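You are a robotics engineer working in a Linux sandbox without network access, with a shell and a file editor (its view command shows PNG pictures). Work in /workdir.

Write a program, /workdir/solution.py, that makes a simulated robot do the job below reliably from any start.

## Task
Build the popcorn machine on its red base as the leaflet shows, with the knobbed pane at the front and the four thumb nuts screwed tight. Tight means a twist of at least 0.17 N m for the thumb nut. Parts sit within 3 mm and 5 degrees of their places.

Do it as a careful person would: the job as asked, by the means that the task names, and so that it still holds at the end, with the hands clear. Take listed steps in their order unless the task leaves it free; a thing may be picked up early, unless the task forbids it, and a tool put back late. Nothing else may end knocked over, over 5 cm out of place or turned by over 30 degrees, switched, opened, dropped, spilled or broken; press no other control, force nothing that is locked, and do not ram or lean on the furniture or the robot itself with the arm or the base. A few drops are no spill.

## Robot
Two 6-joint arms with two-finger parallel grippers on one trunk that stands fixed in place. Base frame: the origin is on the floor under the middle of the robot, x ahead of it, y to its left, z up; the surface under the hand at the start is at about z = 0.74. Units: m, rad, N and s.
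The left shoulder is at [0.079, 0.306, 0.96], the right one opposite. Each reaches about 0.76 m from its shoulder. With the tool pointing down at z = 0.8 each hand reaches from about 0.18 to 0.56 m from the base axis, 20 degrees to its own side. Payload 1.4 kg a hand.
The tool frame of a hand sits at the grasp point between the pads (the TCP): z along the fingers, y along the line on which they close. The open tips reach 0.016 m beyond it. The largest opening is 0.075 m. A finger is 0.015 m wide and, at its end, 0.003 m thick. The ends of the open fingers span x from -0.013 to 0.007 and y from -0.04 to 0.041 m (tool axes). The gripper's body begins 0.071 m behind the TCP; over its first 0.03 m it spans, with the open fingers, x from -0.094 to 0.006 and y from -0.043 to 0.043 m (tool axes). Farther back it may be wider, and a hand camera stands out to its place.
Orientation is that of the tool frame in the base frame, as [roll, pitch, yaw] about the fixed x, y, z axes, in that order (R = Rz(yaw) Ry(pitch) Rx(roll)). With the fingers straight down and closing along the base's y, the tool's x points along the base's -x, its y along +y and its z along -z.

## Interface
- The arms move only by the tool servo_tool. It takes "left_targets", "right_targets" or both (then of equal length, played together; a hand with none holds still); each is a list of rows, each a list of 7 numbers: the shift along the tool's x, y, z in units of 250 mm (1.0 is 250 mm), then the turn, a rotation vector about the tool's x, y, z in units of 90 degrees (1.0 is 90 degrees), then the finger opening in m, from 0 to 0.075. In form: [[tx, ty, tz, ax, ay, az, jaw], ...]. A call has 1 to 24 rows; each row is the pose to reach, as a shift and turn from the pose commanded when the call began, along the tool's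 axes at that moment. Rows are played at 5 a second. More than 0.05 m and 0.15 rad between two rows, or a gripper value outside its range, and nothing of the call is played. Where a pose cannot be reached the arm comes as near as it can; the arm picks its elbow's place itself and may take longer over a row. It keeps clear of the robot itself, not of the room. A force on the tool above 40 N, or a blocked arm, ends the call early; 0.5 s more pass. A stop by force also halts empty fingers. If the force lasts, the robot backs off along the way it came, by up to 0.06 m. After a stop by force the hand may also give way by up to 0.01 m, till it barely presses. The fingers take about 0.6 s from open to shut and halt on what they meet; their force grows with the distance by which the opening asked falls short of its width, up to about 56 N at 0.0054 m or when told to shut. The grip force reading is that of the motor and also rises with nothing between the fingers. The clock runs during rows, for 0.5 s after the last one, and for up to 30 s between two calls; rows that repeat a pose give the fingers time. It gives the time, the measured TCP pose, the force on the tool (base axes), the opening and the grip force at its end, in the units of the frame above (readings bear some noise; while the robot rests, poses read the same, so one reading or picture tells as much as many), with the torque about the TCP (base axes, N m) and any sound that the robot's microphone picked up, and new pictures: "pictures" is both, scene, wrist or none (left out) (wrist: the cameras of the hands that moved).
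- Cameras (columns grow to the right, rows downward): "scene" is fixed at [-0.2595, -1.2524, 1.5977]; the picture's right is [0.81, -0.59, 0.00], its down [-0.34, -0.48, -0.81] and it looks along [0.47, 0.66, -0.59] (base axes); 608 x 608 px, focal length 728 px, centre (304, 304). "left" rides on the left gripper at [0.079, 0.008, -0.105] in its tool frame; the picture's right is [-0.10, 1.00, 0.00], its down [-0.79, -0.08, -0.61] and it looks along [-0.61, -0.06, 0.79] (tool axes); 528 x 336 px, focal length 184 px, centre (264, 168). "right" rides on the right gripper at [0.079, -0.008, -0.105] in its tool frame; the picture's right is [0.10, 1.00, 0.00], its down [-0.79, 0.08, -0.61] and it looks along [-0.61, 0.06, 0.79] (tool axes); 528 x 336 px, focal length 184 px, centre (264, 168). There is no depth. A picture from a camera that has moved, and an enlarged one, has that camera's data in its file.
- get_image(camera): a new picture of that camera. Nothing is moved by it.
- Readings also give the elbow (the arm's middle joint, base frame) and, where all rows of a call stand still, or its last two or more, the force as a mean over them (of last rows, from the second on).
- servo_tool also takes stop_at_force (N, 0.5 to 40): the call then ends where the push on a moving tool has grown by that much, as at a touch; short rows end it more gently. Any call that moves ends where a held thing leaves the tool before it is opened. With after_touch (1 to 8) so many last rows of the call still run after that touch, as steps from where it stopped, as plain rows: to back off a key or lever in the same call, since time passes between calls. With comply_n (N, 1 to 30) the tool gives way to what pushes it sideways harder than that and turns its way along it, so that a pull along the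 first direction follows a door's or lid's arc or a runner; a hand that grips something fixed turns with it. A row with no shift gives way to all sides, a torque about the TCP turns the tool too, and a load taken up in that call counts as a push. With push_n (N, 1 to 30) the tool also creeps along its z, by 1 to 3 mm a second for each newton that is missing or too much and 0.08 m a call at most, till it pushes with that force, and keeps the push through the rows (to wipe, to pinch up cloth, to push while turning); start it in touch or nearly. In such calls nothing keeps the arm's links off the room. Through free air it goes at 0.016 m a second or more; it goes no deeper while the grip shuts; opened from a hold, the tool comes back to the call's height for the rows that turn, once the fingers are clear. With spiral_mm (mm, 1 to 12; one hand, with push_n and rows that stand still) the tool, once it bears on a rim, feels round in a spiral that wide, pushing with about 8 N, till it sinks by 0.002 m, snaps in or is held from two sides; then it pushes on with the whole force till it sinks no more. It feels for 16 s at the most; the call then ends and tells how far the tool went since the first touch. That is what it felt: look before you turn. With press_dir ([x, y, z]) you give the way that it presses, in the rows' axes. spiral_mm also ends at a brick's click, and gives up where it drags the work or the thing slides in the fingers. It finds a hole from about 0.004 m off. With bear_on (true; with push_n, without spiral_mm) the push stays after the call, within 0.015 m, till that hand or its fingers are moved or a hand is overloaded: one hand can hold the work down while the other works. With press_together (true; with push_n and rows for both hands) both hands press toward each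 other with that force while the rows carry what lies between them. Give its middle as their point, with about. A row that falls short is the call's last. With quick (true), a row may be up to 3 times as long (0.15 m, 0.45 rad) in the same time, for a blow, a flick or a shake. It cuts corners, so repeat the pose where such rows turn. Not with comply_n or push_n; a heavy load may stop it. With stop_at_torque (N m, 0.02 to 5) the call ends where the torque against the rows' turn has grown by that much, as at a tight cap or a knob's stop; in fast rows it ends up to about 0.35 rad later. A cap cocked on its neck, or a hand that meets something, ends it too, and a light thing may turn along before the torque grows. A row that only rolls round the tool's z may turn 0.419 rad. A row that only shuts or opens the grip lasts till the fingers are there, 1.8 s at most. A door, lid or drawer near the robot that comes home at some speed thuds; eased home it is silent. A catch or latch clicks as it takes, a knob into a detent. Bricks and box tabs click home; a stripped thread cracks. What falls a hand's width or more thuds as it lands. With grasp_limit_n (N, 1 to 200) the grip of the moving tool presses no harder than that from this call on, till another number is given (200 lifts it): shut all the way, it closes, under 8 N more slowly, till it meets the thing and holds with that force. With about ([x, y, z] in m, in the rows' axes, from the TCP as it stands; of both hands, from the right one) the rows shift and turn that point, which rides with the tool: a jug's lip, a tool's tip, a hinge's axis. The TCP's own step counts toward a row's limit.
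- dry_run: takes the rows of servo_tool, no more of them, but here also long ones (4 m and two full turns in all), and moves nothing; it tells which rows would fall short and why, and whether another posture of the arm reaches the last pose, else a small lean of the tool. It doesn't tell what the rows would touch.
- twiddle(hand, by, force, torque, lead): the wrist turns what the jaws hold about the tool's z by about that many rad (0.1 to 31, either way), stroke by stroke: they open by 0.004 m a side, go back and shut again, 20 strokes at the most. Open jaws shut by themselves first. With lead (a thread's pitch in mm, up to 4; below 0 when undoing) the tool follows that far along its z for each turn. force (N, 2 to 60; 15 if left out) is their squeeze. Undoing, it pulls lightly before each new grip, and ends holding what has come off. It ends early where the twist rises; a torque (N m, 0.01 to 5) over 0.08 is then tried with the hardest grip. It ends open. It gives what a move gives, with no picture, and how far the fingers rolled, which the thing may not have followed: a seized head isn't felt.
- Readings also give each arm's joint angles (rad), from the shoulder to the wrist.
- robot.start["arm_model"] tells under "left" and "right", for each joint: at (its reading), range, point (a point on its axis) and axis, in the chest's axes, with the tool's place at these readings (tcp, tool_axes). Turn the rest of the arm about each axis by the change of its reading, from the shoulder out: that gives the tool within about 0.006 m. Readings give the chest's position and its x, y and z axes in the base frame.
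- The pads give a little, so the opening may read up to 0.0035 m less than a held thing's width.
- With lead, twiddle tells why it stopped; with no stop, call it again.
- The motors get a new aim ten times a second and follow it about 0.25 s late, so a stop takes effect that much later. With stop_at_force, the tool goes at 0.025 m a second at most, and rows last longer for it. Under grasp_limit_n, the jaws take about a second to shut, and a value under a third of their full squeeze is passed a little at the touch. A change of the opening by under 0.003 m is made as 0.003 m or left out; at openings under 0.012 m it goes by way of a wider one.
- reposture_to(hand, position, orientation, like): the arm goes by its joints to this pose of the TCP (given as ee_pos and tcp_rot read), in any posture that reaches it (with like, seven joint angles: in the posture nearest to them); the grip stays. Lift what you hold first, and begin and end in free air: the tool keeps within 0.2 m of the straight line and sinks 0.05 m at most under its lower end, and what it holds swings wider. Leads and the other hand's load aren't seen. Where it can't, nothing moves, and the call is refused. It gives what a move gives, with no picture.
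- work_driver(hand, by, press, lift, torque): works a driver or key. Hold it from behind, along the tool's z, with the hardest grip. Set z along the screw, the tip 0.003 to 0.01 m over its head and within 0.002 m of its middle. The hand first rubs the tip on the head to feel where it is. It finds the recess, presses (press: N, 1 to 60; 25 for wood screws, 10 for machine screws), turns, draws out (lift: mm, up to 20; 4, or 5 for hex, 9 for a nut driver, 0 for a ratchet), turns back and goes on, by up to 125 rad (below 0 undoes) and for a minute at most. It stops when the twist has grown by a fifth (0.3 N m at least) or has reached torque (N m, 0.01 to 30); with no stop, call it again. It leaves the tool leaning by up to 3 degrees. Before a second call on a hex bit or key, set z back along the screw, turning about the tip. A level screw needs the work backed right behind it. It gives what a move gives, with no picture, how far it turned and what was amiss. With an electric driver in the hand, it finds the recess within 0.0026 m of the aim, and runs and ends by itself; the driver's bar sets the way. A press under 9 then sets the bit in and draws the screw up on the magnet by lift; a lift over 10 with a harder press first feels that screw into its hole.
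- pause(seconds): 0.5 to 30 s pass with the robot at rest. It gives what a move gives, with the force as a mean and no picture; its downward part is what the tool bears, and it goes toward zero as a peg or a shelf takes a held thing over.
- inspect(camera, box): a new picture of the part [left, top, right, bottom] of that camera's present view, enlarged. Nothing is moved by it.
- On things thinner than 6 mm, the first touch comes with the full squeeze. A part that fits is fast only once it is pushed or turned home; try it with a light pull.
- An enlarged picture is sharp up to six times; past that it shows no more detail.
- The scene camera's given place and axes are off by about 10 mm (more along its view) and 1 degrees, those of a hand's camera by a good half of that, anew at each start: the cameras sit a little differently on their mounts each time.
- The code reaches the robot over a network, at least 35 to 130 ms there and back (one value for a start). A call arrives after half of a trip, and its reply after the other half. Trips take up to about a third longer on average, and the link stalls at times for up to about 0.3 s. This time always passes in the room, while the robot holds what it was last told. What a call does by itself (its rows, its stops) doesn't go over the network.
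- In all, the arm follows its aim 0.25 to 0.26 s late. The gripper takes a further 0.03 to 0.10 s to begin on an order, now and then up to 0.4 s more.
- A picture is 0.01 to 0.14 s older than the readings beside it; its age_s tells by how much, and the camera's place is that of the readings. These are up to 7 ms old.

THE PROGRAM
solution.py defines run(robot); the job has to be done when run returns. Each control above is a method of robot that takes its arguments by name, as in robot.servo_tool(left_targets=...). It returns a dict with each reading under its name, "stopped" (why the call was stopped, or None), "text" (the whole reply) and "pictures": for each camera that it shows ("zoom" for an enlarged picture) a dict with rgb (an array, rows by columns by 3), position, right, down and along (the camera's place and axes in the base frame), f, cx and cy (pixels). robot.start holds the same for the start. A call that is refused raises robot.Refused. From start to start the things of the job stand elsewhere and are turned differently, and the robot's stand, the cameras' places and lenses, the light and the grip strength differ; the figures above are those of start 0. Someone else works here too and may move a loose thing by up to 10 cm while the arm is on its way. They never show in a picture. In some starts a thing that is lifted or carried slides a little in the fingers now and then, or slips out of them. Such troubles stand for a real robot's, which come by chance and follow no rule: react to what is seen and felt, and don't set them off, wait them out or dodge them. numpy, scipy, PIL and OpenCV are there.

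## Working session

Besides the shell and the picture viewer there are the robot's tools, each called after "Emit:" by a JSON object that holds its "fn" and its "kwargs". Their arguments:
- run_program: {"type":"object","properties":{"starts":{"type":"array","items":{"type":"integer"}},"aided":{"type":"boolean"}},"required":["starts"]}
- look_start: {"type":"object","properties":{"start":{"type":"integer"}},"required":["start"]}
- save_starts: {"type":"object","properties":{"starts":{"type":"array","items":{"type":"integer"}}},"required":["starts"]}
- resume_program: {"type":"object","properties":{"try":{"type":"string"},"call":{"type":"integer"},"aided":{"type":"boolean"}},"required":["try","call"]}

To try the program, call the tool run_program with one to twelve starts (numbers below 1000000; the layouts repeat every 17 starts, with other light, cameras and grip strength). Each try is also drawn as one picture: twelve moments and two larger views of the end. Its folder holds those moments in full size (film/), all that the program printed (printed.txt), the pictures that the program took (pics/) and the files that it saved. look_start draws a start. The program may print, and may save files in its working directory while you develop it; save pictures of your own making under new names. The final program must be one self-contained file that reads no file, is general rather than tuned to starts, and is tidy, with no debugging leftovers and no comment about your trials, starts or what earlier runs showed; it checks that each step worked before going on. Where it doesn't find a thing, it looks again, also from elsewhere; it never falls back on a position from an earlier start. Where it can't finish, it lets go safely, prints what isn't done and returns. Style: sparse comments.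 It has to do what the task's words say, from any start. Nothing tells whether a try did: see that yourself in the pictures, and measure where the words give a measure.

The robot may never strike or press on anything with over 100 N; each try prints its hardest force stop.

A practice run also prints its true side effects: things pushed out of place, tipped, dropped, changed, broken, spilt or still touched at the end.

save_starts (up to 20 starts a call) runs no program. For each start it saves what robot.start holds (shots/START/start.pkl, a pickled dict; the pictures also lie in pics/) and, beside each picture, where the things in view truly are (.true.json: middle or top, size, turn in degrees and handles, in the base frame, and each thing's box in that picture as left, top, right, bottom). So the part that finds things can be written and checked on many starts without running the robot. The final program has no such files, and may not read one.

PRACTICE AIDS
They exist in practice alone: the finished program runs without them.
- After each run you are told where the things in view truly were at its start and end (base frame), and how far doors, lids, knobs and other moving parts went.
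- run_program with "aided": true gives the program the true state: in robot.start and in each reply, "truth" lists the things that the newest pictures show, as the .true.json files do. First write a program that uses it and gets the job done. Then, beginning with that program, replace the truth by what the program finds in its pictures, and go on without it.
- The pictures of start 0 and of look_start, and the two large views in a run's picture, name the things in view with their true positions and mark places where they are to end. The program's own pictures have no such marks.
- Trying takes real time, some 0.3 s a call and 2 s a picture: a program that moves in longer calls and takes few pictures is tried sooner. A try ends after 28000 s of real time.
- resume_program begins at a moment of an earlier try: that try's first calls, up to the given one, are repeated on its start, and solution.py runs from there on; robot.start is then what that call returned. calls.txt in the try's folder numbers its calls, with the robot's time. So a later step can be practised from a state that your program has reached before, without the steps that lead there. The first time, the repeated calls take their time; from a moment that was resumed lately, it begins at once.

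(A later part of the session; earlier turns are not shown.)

```bash
cd /workdir && wc -l src/*.py && ls runs | tail -5 && cat dev/harness.py && cat dev/w_a.py
```

```text
  178 src/10_geometry.py
  241 src/20_shapes.py
  178 src/30_vision.py
  161 src/40_arm.py
  142 src/50_world.py
   50 src/60_survey.py
   90 src/62_search.py
   79 src/64_kinds.py
  166 src/70_scene.py
  148 src/74_handling.py
  241 src/76_moving.py
  129 src/78_assembly.py
   35 src/80_job.py
 1838 total
021_start7
022_start7
023_start7
024_start7
025_start7


# ================================================================ development harness (not part of the program)
import pickle,os,time,sys,traceback
np.set_printoptions(precision=1,suppress=True,linewidth=220)
_log=open('log.txt','w',buffering=1)
def log(*a): print('[%d]'%Spy.n,*a,file=_log)
class Spy:
    n=0
    def __init__(s,r): s.r=r;s.start=r.start;s.Refused=r.Refused;s.last=r.start
    def __getattr__(s,name):
        def call(**kw):
            Spy.n+=1
            try: out=getattr(s.r,name)(**kw)
            except s.Refused as e: log('REFUSED',name,e);raise
            odd={k:v for k,v in out.items() if v is not None and not k.startswith(('left_','right_','chest')) and 'joints allow' not in k and 'it has an f' not in k+str(v) and k not in('text','time','pictures','truth') and k not in('camera','stops so far','taken') and not k.startswith('stopped in')}
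            if odd: log('  !',name,str(odd)[:300])
            if 'right_ee_pos' in out: s.last=out
            return out
        return call
os.makedirs('fits',exist_ok=True);FITS=dict(on=True,k=0)
def seen(views,T,prior,score):
    import types;thing=types.SimpleNamespace(name=next((n for n,k in KINDS.items() if k.shape is views[0][0]),'frame')+'/'+views[0][1].arm.name[0])
    FITS['k']+=1;name='%04d_%d'%(Spy.n,FITS['k']);ims=[]
    log('   fit',name,thing.name,'%.2f'%score,'%.2f'%colour_match(views[0],T),diff(T,prior)*1000)
    if not FITS['on']: return
    for shape,p,screens in views:
        im=p.rgb.copy()
        for u,v in edge_points(shape,T,p,screens,6)[1]: cv2.circle(im,(int(u*16),int(v*16)),9,(0,255,255),-1,cv2.LINE_AA,4)
        ims.append(im[::-1,::-1,::-1])
    cv2.imwrite('fits/%s.jpg'%name,np.hstack(ims))
    pickle.dump((thing.name,T,prior,score,[(p.rgb,p.f,p.centre,p.T,p.tool,p.jaw,p.arm.grey,[(s.solids,s.opaque,T,g) for s,T,g in sc]) for _,p,sc in views]),open('fits/%s.pkl'%name,'wb'))
def save(job,tag):
    def ref(c): return None if c is None else ('arm',c.name) if isinstance(c,Arm) else ('thing',job.things.index(c))
    things=[dict({k:v for k,v in vars(t).items() if k not in('shape','kind','carrier')},carrier=ref(t.carrier),shape=None if t.kind else vars(t.shape)) for t in job.things]
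    arms={a.name:dict({k:v for k,v in vars(a).items() if k not in('robot','held')},held=ref(a.held)) for a in(job.left,job.right)}
    rest={k:v for k,v in vars(job).items() if k not in('things','left','right','body','base','robot')}
    pickle.dump((Spy.n,things,arms,rest,job.left.robot.start),open('cp_%s.pkl'%tag,'wb'));log('CHECKPOINT',tag,'time %.0f'%job.left.robot.last['time'])
def restore(cls,robot,path):
    n,things,arms,rest,start=pickle.load(open(path,'rb'));Spy.n=n;robot.start=start;job=cls(robot);vars(job).update(rest)
    for d in things:
        t=Thing(d['name'],None,None);vars(t).update(d);job.things.append(t)
        if d['shape'] is None: t.kind=KINDS[t.name];t.shape=t.kind.shape
        else: t.kind=None;t.shape=Shape();vars(t.shape).update(d['shape'])
    def deref(c): return c and(getattr(job,c[1]) if c[0]=='arm' else job.things[c[1]])
    for t in job.things: t.carrier=deref(t.carrier)
    for k,d in arms.items(): a=getattr(job,k);vars(a).update(d);a.held=deref(a.held)
    job.base=job.named('base')[0];return job
TN={'popcorn machine base':'base','steel pan':'pan','heater ring':'heater','popping pot':'pot','brass stirrer':'stirrer','popping pot lid':'lid','corner post':'post','serving pane':'knobbed pane','machine roof':'roof','popcorn sign':'sign','kernel cup':'cup','thumb nut':'nut'}
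def truth(robot,cameras=('scene',),raw=False):
    out=[]
    for c in cameras: out+=robot.get_image(camera=c).get('truth') or []
    if raw: log(out)
    return out
def shot(name,*pics): cv2.imwrite(name+'.png',np.hstack([p.rgb[::-1,::-1,::-1] for p in pics]))
def guarded(path,body):
    def run(robot):
        robot=Spy(robot);job=restore(Job,robot,'/workdir/runs/'+path) if path else Job(robot)
        try: body(job,robot)
        except Exception: log(traceback.format_exc())
    return run
def body(job,robot):
    for k,s in enumerate(sorted(SOCKETS,key=lambda s:-norm(apply(job.base.pose(),np.r_[s,0]*MM)-shoulder(-1)))):
        job.install('post',(*s,-27),27);save(job,'post%d'%k)
    job.install('narrow pane',(80,0,0),130,PI/2);save(job,'pane0')
run=guarded('022_start7/cp_drag.pkl',body)
```

```bash
cd /workdir && cat src/10_geometry.py src/20_shapes.py
```

```text
"""Builds the popcorn machine with two arms, guided by the hand cameras."""
import functools
import itertools

import cv2
import numpy as np
from scipy.linalg import block_diag
from scipy.optimize import least_squares
from scipy.sparse.csgraph import dijkstra
from scipy.spatial.distance import cdist
from scipy.spatial.transform import Rotation

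MM = 1e-3
PI = np.pi
X, Y, Z = np.eye(3)
CORNERS = np.array([(1, 1), (-1, 1), (-1, -1), (1, -1)])
norm = np.linalg.norm


class Trouble(Exception):
    """A step did not work; the caller may try again."""


class Lost(Trouble):
    """A thing is not where it was thought to be."""

    def __init__(self, thing):
        super().__init__('the %s is not where it was' % thing.name)
        self.thing = thing


# ---------------------------------------------------------------- poses

def turn(axis, angle):
    angle = np.asarray(angle, float)
    i, j = (axis + 1) % 3, (axis + 2) % 3
    R = np.zeros(angle.shape + (3, 3))
    R[..., axis, axis] = 1
    R[..., i, i] = R[..., j, j] = np.cos(angle)
    R[..., j, i] = np.sin(angle)
    R[..., i, j] = -np.sin(angle)
    return R


def pose(p=(0, 0, 0), R=np.eye(3)):
    p = np.asarray(p, float)
    T = np.zeros(np.broadcast_shapes(p.shape[:-1], R.shape[:-2]) + (4, 4))
    T[..., :3, :3], T[..., :3, 3], T[..., 3, 3] = R, p, 1
    return T


def upright(p, yaw=0.0):
    return pose(p, turn(2, yaw))


def inv(T):
    R = np.swapaxes(T[..., :3, :3], -1, -2)
    return pose(-(R @ T[..., :3, 3:])[..., 0], R)


def apply(T, points):
    points = np.asarray(points, float)
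    if points.ndim == 1:
        return T[..., :3, :3] @ points + T[..., :3, 3]
    return points @ np.swapaxes(T[..., :3, :3], -1, -2) + T[..., None, :3, 3]


def matrix(vector):
    return Rotation.from_rotvec(vector).as_matrix()


def nudge(T, d):
    """T shifted by d[:3] and turned about its own origin by d[3:], in outer axes."""
    d = np.asarray(d, float)
    return pose(T[..., :3, 3] + d[..., :3], matrix(d[..., 3:]) @ T[..., :3, :3])


def diff(A, B):
    R = A[..., :3, :3] @ np.swapaxes(B[..., :3, :3], -1, -2)
    return np.concatenate([A[..., :3, 3] - B[..., :3, 3], Rotation.from_matrix(R).as_rotvec()], -1)


def between(A, B, count):
    return nudge(A, np.linspace(0, 1, count + 1)[1:, None] * diff(B, A))


def about(point, vector):
    R = matrix(vector)
    return pose(point - R @ point, R)


def lever(offset):
    """Takes a small shift and turn about one point to the same about a point this far from it."""
    return np.block([[np.eye(3), np.cross(offset, np.eye(3))], [np.zeros((3, 3)), np.eye(3)]])


def yaw_of(T):
    return np.arctan2(T[..., 1, 0] - T[..., 0, 1], T[..., 0, 0] + T[..., 1, 1])


def wrap(angle, period=2 * PI):
    return (angle + period / 2) % period - period / 2


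def unit(v):
    return v / np.maximum(norm(v, axis=-1, keepdims=True), 1e-12)


def grid(*axes):
    return np.array(list(itertools.product(*axes)), float).T


def tool(p, heading=0.0, pitch=0.0, roll=0.0):
    """Tool pose: fingers down, then pitched towards the heading and rolled."""
    return pose(p, turn(2, heading) @ turn(1, PI - np.asarray(pitch)) @ turn(2, roll))


# ---------------------------------------------------------------- kinematics

AXES = (2, 1, 1, 1, 0, 2)
LINKS = np.array([(0, 0, 0), (20, 0, 0), (0, 0, 264), (-60, 0, 245), (0, 0, 74), (0, 0, 0)]) * MM
TIP = np.array([44, 0, 166.3]) * MM
LOW = np.array([-2.583, -1.536, 0.035, -1.536, -1.536, -2.059])
HIGH = np.array([2.583, 2.059, 3.054, 1.536, 1.536, 2.059])
MASSES = ((1, 1.3, (0, 0, .13)), (2, 1.0, (-.05, 0, .13)), (3, .45, (0, 0, .05)), (5, 1.0, (0, 0, .08)))


def shoulder(side):
    return np.array([0.06, 0.3 * side, 0.96])


def frames(q, side):
    T, out = pose(shoulder(side)), []
    for j in range(6):
        T = T @ pose(LINKS[j], turn(AXES[j], q[..., j]))
        out.append(T)
    return out + [T @ pose(TIP)]


def forward(q, side):
    return frames(q, side)[-1]


def inverse(T, side):
    """Joint angles for tool poses, and how far they stay inside the arm's range."""
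    wrist = apply(T, -TIP) - shoulder(side)
    q1 = np.arctan2(wrist[..., 1], wrist[..., 0])
    M = turn(2, -q1) @ T[..., :3, :3]
    q5 = -np.arcsin(np.clip(M[..., 1, 2], -1, 1))
    q6 = np.arctan2(M[..., 1, 0], M[..., 1, 1])
    pitch = np.arctan2(M[..., 0, 2], M[..., 2, 2]) % (2 * PI)
    r = np.hypot(wrist[..., 0], wrist[..., 1]) - LINKS[1, 0] - LINKS[4, 2] * np.sin(pitch)
    z = wrist[..., 2] - LINKS[4, 2] * np.cos(pitch)
    a, b, d = LINKS[2, 2], norm(LINKS[3]), np.hypot(r, z)
    bend = np.arccos(np.clip((d * d - a * a - b * b) / (2 * a * b), -1, 1))
    q2 = np.arctan2(r, z) - np.arctan2(b * np.sin(bend), a + b * np.cos(bend))
    q3 = bend + np.arctan2(-LINKS[3, 0], LINKS[3, 2])
    q = np.stack([q1, q2, q3, pitch - q2 - q3, q5, q6], -1)
    return q, np.minimum(np.minimum(q - LOW, HIGH - q).min(-1), (a + b - d) * 8)


def jacobian(q, side):
    F = frames(q, side)
    axes = np.stack([F[j][..., :3, AXES[j]] for j in range(6)], -2)
    levers = np.stack([F[6][..., :3, 3] - F[j][..., :3, 3] for j in range(6)], -2)
    return np.concatenate([np.cross(axes, levers), axes], -1)


def weight_torque(q, side):
    F, torque = frames(q, side), np.zeros(q.shape)
    for link, mass, centre in MASSES:
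        p = apply(F[link], centre)
        for j in range(link + 1):
            moment = np.cross(p - F[j][..., :3, 3], -9.81 * mass * Z)
            torque[..., j] += (moment * F[j][..., :3, AXES[j]]).sum(-1)
    return torque


# ---------------------------------------------------------------- shapes (sizes in mm)

class Shape:
    """Edges and coloured spots to look for, and convex solids that hide and obstruct."""

    def __init__(self, period=0.0):
        self.period = period
        self.lines = np.zeros((0, 2, 3))
        self.cones = np.zeros((0, 6))
        self.spots = np.zeros((0, 4))
        self.solids = np.zeros((0, 14, 4))
        self.opaque = np.zeros(0, bool)
        self.hull = np.zeros((0, 3))

    def path(self, points, closed=False):
        points = np.asarray(points, float) * MM
        pairs = np.stack([points, np.roll(points, -1, 0)], 1)
        self.lines = np.concatenate([self.lines, pairs if closed else pairs[:-1]])
        return self

    def rect(self, a, b, z, at=(0, 0)):
        return self.path(np.c_[CORNERS * (a / 2, b / 2) + at, [z] * 4], True)

    def ring(self, d, z, at=(0, 0)):
        return self.path(turn(2, np.arange(48) * PI / 24) @ (d * 0.5007, 0, z) + (*at, 0), True)

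    def solid(self, planes, points, opaque=True):
        planes = np.resize(np.asarray(planes, float), (14, 4)) * (1, 1, 1, MM)
        self.solids = np.concatenate([self.solids, [planes / norm(planes[:, :3], axis=1, keepdims=True)]])
        self.opaque = np.append(self.opaque, opaque)
        self.hull = np.concatenate([self.hull, np.asarray(points) * MM])
        return self

    def block(self, a, b, z0, z1, at=(0, 0), opaque=True):
        low, high = np.array([at[0] - a / 2, at[1] - b / 2, z0]), np.array([at[0] + a / 2, at[1] + b / 2, z1])
        points = grid(*(np.linspace(l, h, 2 + int((h - l) / 25)) for l, h in zip(low, high))).T
        return self.solid(np.r_[np.c_[np.eye(3), high], np.c_[-np.eye(3), -low]], points, opaque)

    def box(self, a, b, z0, z1, at=(0, 0)):
        for x, y in CORNERS * (a / 2, b / 2) + at:
            self.path([(x, y, z0), (x, y, z1)])
        return self.block(a, b, z0, z1, at).rect(a, b, z0, at).rect(a, b, z1, at)

    def outline(self, d0, z0, d1, z1, at=(0, 0)):
        self.cones = np.r_[self.cones, [np.array([*at, d0 / 2, z0, d1 / 2, z1]) * MM]]
        return self

    def drum(self, d0, z0, d1, z1, at=(0, 0)):
        ways, slope = turn(2, np.arange(12) * PI / 6) @ X, (d0 - d1) * 0.48 / (z1 - z0)
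        sides = np.c_[ways + slope * Z, ways[:, :2] @ at + d0 * 0.48 + slope * z0]
        points = np.r_[ways * d0 / 2 + (*at, z0), ways * d1 / 2 + (*at, z1)]
        return self.solid(np.r_[sides, [(0, 0, 1, z1), (0, 0, -1, -z0)]], points)

    def cone(self, d0, z0, d1, z1, at=(0, 0)):
        return self.outline(d0, z0, d1, z1, at).drum(d0, z0, d1, z1, at)

    def tube(self, d, wall, z0, z1):
        stave = Shape().block(wall * 0.5, (d - wall) * 0.2, z0, z1 - 0.3, (d / 2 - wall * 0.62, 0))
        for k in range(16):
            self.add(stave, upright((0, 0, 0), k * PI / 8))
        return self

    def paint(self, colour, points):
        points = np.reshape(points, (-1, 3)) * MM
        self.spots = np.r_[self.spots, np.c_[points, [COLOURS.index(colour)] * len(points)]]
        return self

    def add(self, other, T=np.eye(4), edges=True):
        normals = other.solids[..., :3] @ T[:3, :3].T
        solids = np.concatenate([normals, other.solids[..., 3:] + normals @ T[:3, 3:]], -1)
        self.solids, self.opaque = np.r_[self.solids, solids], np.r_[self.opaque, other.opaque]
        self.hull = np.r_[self.hull, apply(T, other.hull)]
        if edges:
            cones = other.cones + np.array([0, 0, 0, 1, 0, 1]) * T[2, 3]
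            cones[:, :2] = cones[:, :2] @ T[:2, :2].T + T[:2, 3]
            self.cones, self.lines = np.r_[self.cones, cones], np.r_[self.lines, apply(T, other.lines)]
            self.spots = np.r_[self.spots, np.c_[apply(T, other.spots[:, :3]), other.spots[:, 3]]]
        return self

    def segments(self, eye):
        x, y, r0, z0, r1, z1 = self.cones.T
        ratio = (r0 + (r1 - r0) * (eye[2] - z0) / (z1 - z0)) / np.hypot(eye[0] - x, eye[1] - y)
        out = [self.lines]
        for way in (-1, 1):
            a = np.arctan2(eye[1] - y, eye[0] - x) + way * np.arccos(np.clip(ratio, -1, 1))
            ends = [np.c_[x + r * np.cos(a), y + r * np.sin(a), z] for r, z in ((r0, z0), (r1, z1))]
            out.append(np.stack([ends[0], np.where(abs(ratio)[:, None] < 1, ends[1], ends[0])], 1))
        return np.concatenate(out)

    def hides(self, points, eye, grow):
        solids = self.solids[self.opaque]
        room = solids[..., 3:] + grow - solids[..., :3] @ points.T
        rate = solids[..., :3] @ (eye - points).T
        reach = room / np.where(abs(rate) < 1e-9, 1e-9, rate)
        enter, leave = np.where(rate <= -1e-9, reach, 0).max(1), np.where(rate > -1e-9, reach, 1).min(1)
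        return (np.maximum(enter, 0) < np.minimum(leave, 1)).any(0)

    def distance(self, points):
        return (self.solids[..., :3] @ points.T - self.solids[..., 3:]).max(1).min(0)


COLOURS = ('red', 'gold', 'black', 'cream', 'steel')
SOCKETS = CORNERS * (80, 65)
BASE_TOP = 0.05


def circle(d, z, count=8, at=(0, 0)):
    return turn(2, np.arange(count) * 2 * PI / count) @ (d / 2, 0, z) + (*at, 0)


def base_shape(a=196, b=166, socket=20.4, ra=130.3, rb=100.3, top=54.5, boss=21.7, z1=12.3, z2=19.5, d3=12, pin=7.8, la=170.9, l0=40, l1=5.1):
    shape = Shape(PI).block(a, b, -50, -4).rect(a, b, 0).rect(ra, rb, 0)
    for (i, j), at in zip(CORNERS, SOCKETS):
        shape.rect(socket, socket, 0, at).path([(i * a / 2, j * b / 2, 0), (i * a / 2, j * b / 2, -44)])
        if i == j:
            shape.block(a, 33, -4, 0, (0, j * 66.5)).block(33, b, -4, 0, (i * 81.5, 0))
    shape.cone(boss, -2, boss, z1).cone(boss, z1, d3, z2).cone(pin, z2, pin, top - 4).cone(pin, top - 3, 4, top)
    shape.path([(-la / 2, -83.3, -l0), (-la / 2, -83.3, -l1), (la / 2, -83.3, -l1), (la / 2, -83.3, -l0)])

    return shape.paint('red', grid((-50, -17, 17, 50), (-66, 66), [0]).T).paint('red', grid((-82, 82), (-30, 0, 30), [0]).T)


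def pan_shape(a=128, b=98, h=20, ia=122, ib=92, hole=25, floor=2.5):
    shape = Shape(PI).rect(a, b, h).rect(ia, ib, h).rect(a, b, 0).ring(hole, floor).block(a, b, 0, floor)
    for i, j in CORNERS:
        shape.path([(i * a / 2, j * b / 2, 0), (i * a / 2, j * b / 2, h)])
        if i == j:
            shape.block(3, b, 0, h, (i * (a - 3) / 2, 0)).block(a, 3, 0, h, (0, j * (b - 3) / 2))
    return shape.paint('steel', grid((-40, 40), (-25, 0, 25), [floor]).T)


def heater_shape(d=50, h=22, hole=23, coil=52):
    shape = Shape().drum(d, 0, d, h).outline(coil, 4, coil, 18).ring(d, h).ring(hole, h).ring(d, 0)
    return shape.paint('black', circle(37, h))


def pot_shape(d=88, h=48, inner=82, hole=9, floor=3):
    shape = Shape().ring(d, h).ring(inner, h).ring(hole, floor).drum(d, 0, d, floor).outline(d, 5, d, h)
    return shape.tube(d, 3, 0, h).paint('steel', circle(50, floor)).paint('steel', circle(d, 30))


def stirrer_shape(d=18, h=34, bore=9, r=36, t=3, z0=1, z1=8):
    shape = Shape(2 * PI / 3).cone(d, 0, d, h).ring(d, h).ring(bore, h).paint('gold', circle(13.5, h, 6))
    blade = Shape().box(r - 9, t, z0, z1, ((r + 9) / 2, 0)).paint('gold', grid((15, 23, 31), [0], [z1]).T)
    for k in range(3):
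        shape.add(blade, upright((0, 0, 0), k * 2 * PI / 3))
    return shape.paint('gold', circle(d, 18, 6))


def lid_shape(d=92, z=7, knob=21.5, h=31, z0=14, kt=18):
    shape = Shape().ring(d, z).drum(d, z - 2, d, z).drum(d, z, knob, z0).cone(knob, z0, knob, h - 2).ring(knob, z0).ring(kt, h)
    return shape.paint('black', circle(9, h, 6)).paint('black', circle(knob, 22, 6)).paint('steel', circle(70, z + 3))


def roof_shape(a=202, b=172, t=8, hole=8, cup=42, cy=36, ha=118, hb=16, hy=-10, h=28, sa=111, sb=5):
    shape = Shape(2 * PI).block(a, b, 0, t).ring(cup, t, (0, cy))
    for z, i in itertools.product((0, t), (-1, 1)):
        shape.path([(i * a / 2, 9 - b / 2, z), (i * a / 2, b / 2 - 9, z)])
        shape.path([(9 - a / 2, i * b / 2, z), (a / 2 - 9, i * b / 2, z)])
    for at in SOCKETS:
        shape.ring(hole, t, at)
    shape.box(ha, hb, t, h, (0, hy)).rect(sa, sb, h, (0, hy)).paint('gold', grid((-45, -15, 15, 45), (hy - 5, hy + 5), [h]).T)
    return shape.paint('red', grid((-85, -45, 45, 85), (-75, -45, 45, 75), [t]).T)


def post_shape(a=20, h=157, groove=4.3, deep=5, top=174, stud=6):
    face = Shape()
    edge = [(a / 2, groove / 2), (a / 2, a / 2), (groove / 2, a / 2)]
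    for x, y in edge:
        face.path([(x, y, 0), (x, y, h)])
    face.path([(*p, h) for p in [(a / 2 - deep, groove / 2)] + edge + [(groove / 2, a / 2 - deep)]])
    face.path([(*p, 0) for p in edge]).paint('gold', grid([a / 2], (-6, 6), (60, 100, 140)).T)
    shape = Shape(PI / 2).block(a, a, 0, h).cone(stud, h, stud, top - 2).ring(stud - 2, top)
    for k in range(4):
        shape.add(face, upright((0, 0, 0), k * PI / 2))
    return shape.paint('gold', circle(18, h, 4) @ turn(2, PI / 4))


def pane_shape(a, knob=False, t=3, h=129, strip=12):
    shape = Shape(2 * PI if knob else PI).box(a, t, h - strip, h).block(a, t, 0, h, opaque=False)
    shape.path([(-a / 2, 0, h - strip), (-a / 2, 0, 0), (a / 2, 0, 0), (a / 2, 0, h - strip)])
    if knob:
        shape.block(16, 12, 55, 75, (0, -7.5))
    return shape.paint('red', grid(np.linspace(5 - a / 2, a / 2 - 5, 6), (-t / 2, t / 2), [h - strip / 2]).T)


def sign_shape(a=110, t=4, h=62):
    return Shape(2 * PI).box(a, t, 0, h).paint('gold', grid((-45, -15, 15, 45), (-t / 2, t / 2), [h - 4]).T)


def nut_shape(d=25, h=11):
    return Shape().cone(d, 0, d, h).ring(d, 0).ring(d, h).paint('gold', circle(14, h, 6))


def cup_shape(d=41, h=41, inner=35.6, flange=53, f0=15, f1=18, foot=40):
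    shape = Shape().cone(d, f1, d, h).ring(d, h).ring(inner, h).drum(flange, f0, flange, f1).ring(flange, f1).ring(flange, f0)
    return shape.cone(foot, 0, d, f0).ring(foot, 0).paint('cream', circle(38, h)).paint('cream', circle(d, 32))


def pane_rack(a=165, b=232, h=27, y=97):
    return Shape(2 * PI).box(a, b, 0, h, (0, y))


def post_rack(a=44, b=230, h=26, y=0):
    return Shape(PI).box(a, b, 0, h, (0, y))


def finger_edges(jaw, t0=1.1, t1=1.9, t2=3.46, t3=4.98, t4=5.74, t5=12, t6=19, x0=-6.7, x1=-18.65, x2=-29.3, x3=-45.3, g2=0.7, g3=1.75, xt=5.5):
    shape = Shape()
    for way in (-1, 1):
        outer = [(xt, 0, 16), (xt, t0, 16), (7, t1, 13.5), (7, t2, 3), (7, t3, -5), (7, t4, -12), (7, t5, -28), (7, t6, -45)]
        inner = [(x0, 0, 16), (x1, 0, 3), (x2, g2, -8), (x3, g3, -25)]
        for points in [outer] + [inner] * (jaw > 0.015):
            shape.path(((np.array(points) + Y * jaw / 2 / MM) * (1, way, 1)) @ turn(1, 0.0235) + (1.0, 0, -0.3))
    return shape


def hand_solids(jaw):
    shape = Shape().block(100, 88, -86, -57, (-44, 0)).drum(60, -195, 60, -86, (-44, 0))
    for way in (-1, 1):
        inner = jaw / 2 / MM
        for slope, width in ((0.15, 4.2), (0.4, 1.0)):
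            planes = [(1, 0, 0, 7), (0, 0, 1, 16), (0, 0, -1, 62), (-1, 0, 1, 22), (-1, 0, 0, 94),
                      (0, -way, 0, -inner), (0, way, slope, inner + width)]
            shape.solid(planes, [(0, way * inner, 0)])
    return shape


def hand_balls(jaw, side):
    """Spheres (x, y, z, radius) that fill the hand, in the tool frame."""
    balls = []
    for z, r in ((14.5, 1.5), (9, 2), (2, 2.5), (-7, 3.5), (-17, 5), (-29, 7.5), (-43, 10.5), (-55, 12)):
        back = max(z - 22 - max(0, -z - 25), -94) + r
        for x in np.linspace(7 - r, back, int((7 - r - back) / max(2 * r, 7)) + 2):
            balls += [(x, way * (jaw / 2 / MM + r), z, r) for way in (-1, 1)]
    balls += [(x, y, -73, 20) for x in (-81, -56, -31, -7) for y in (-30, 0, 30)]
    balls += [(-44, 0, z, 36) for z in (-100, -130, -165)] + [(-84, 0, -92, 18)]
    balls += [(x, 8 * side, -106, 14) for x in (0, 20, 40, 60)] + [(87, 8 * side, -110, 29)]
    return np.array(balls) * MM
```

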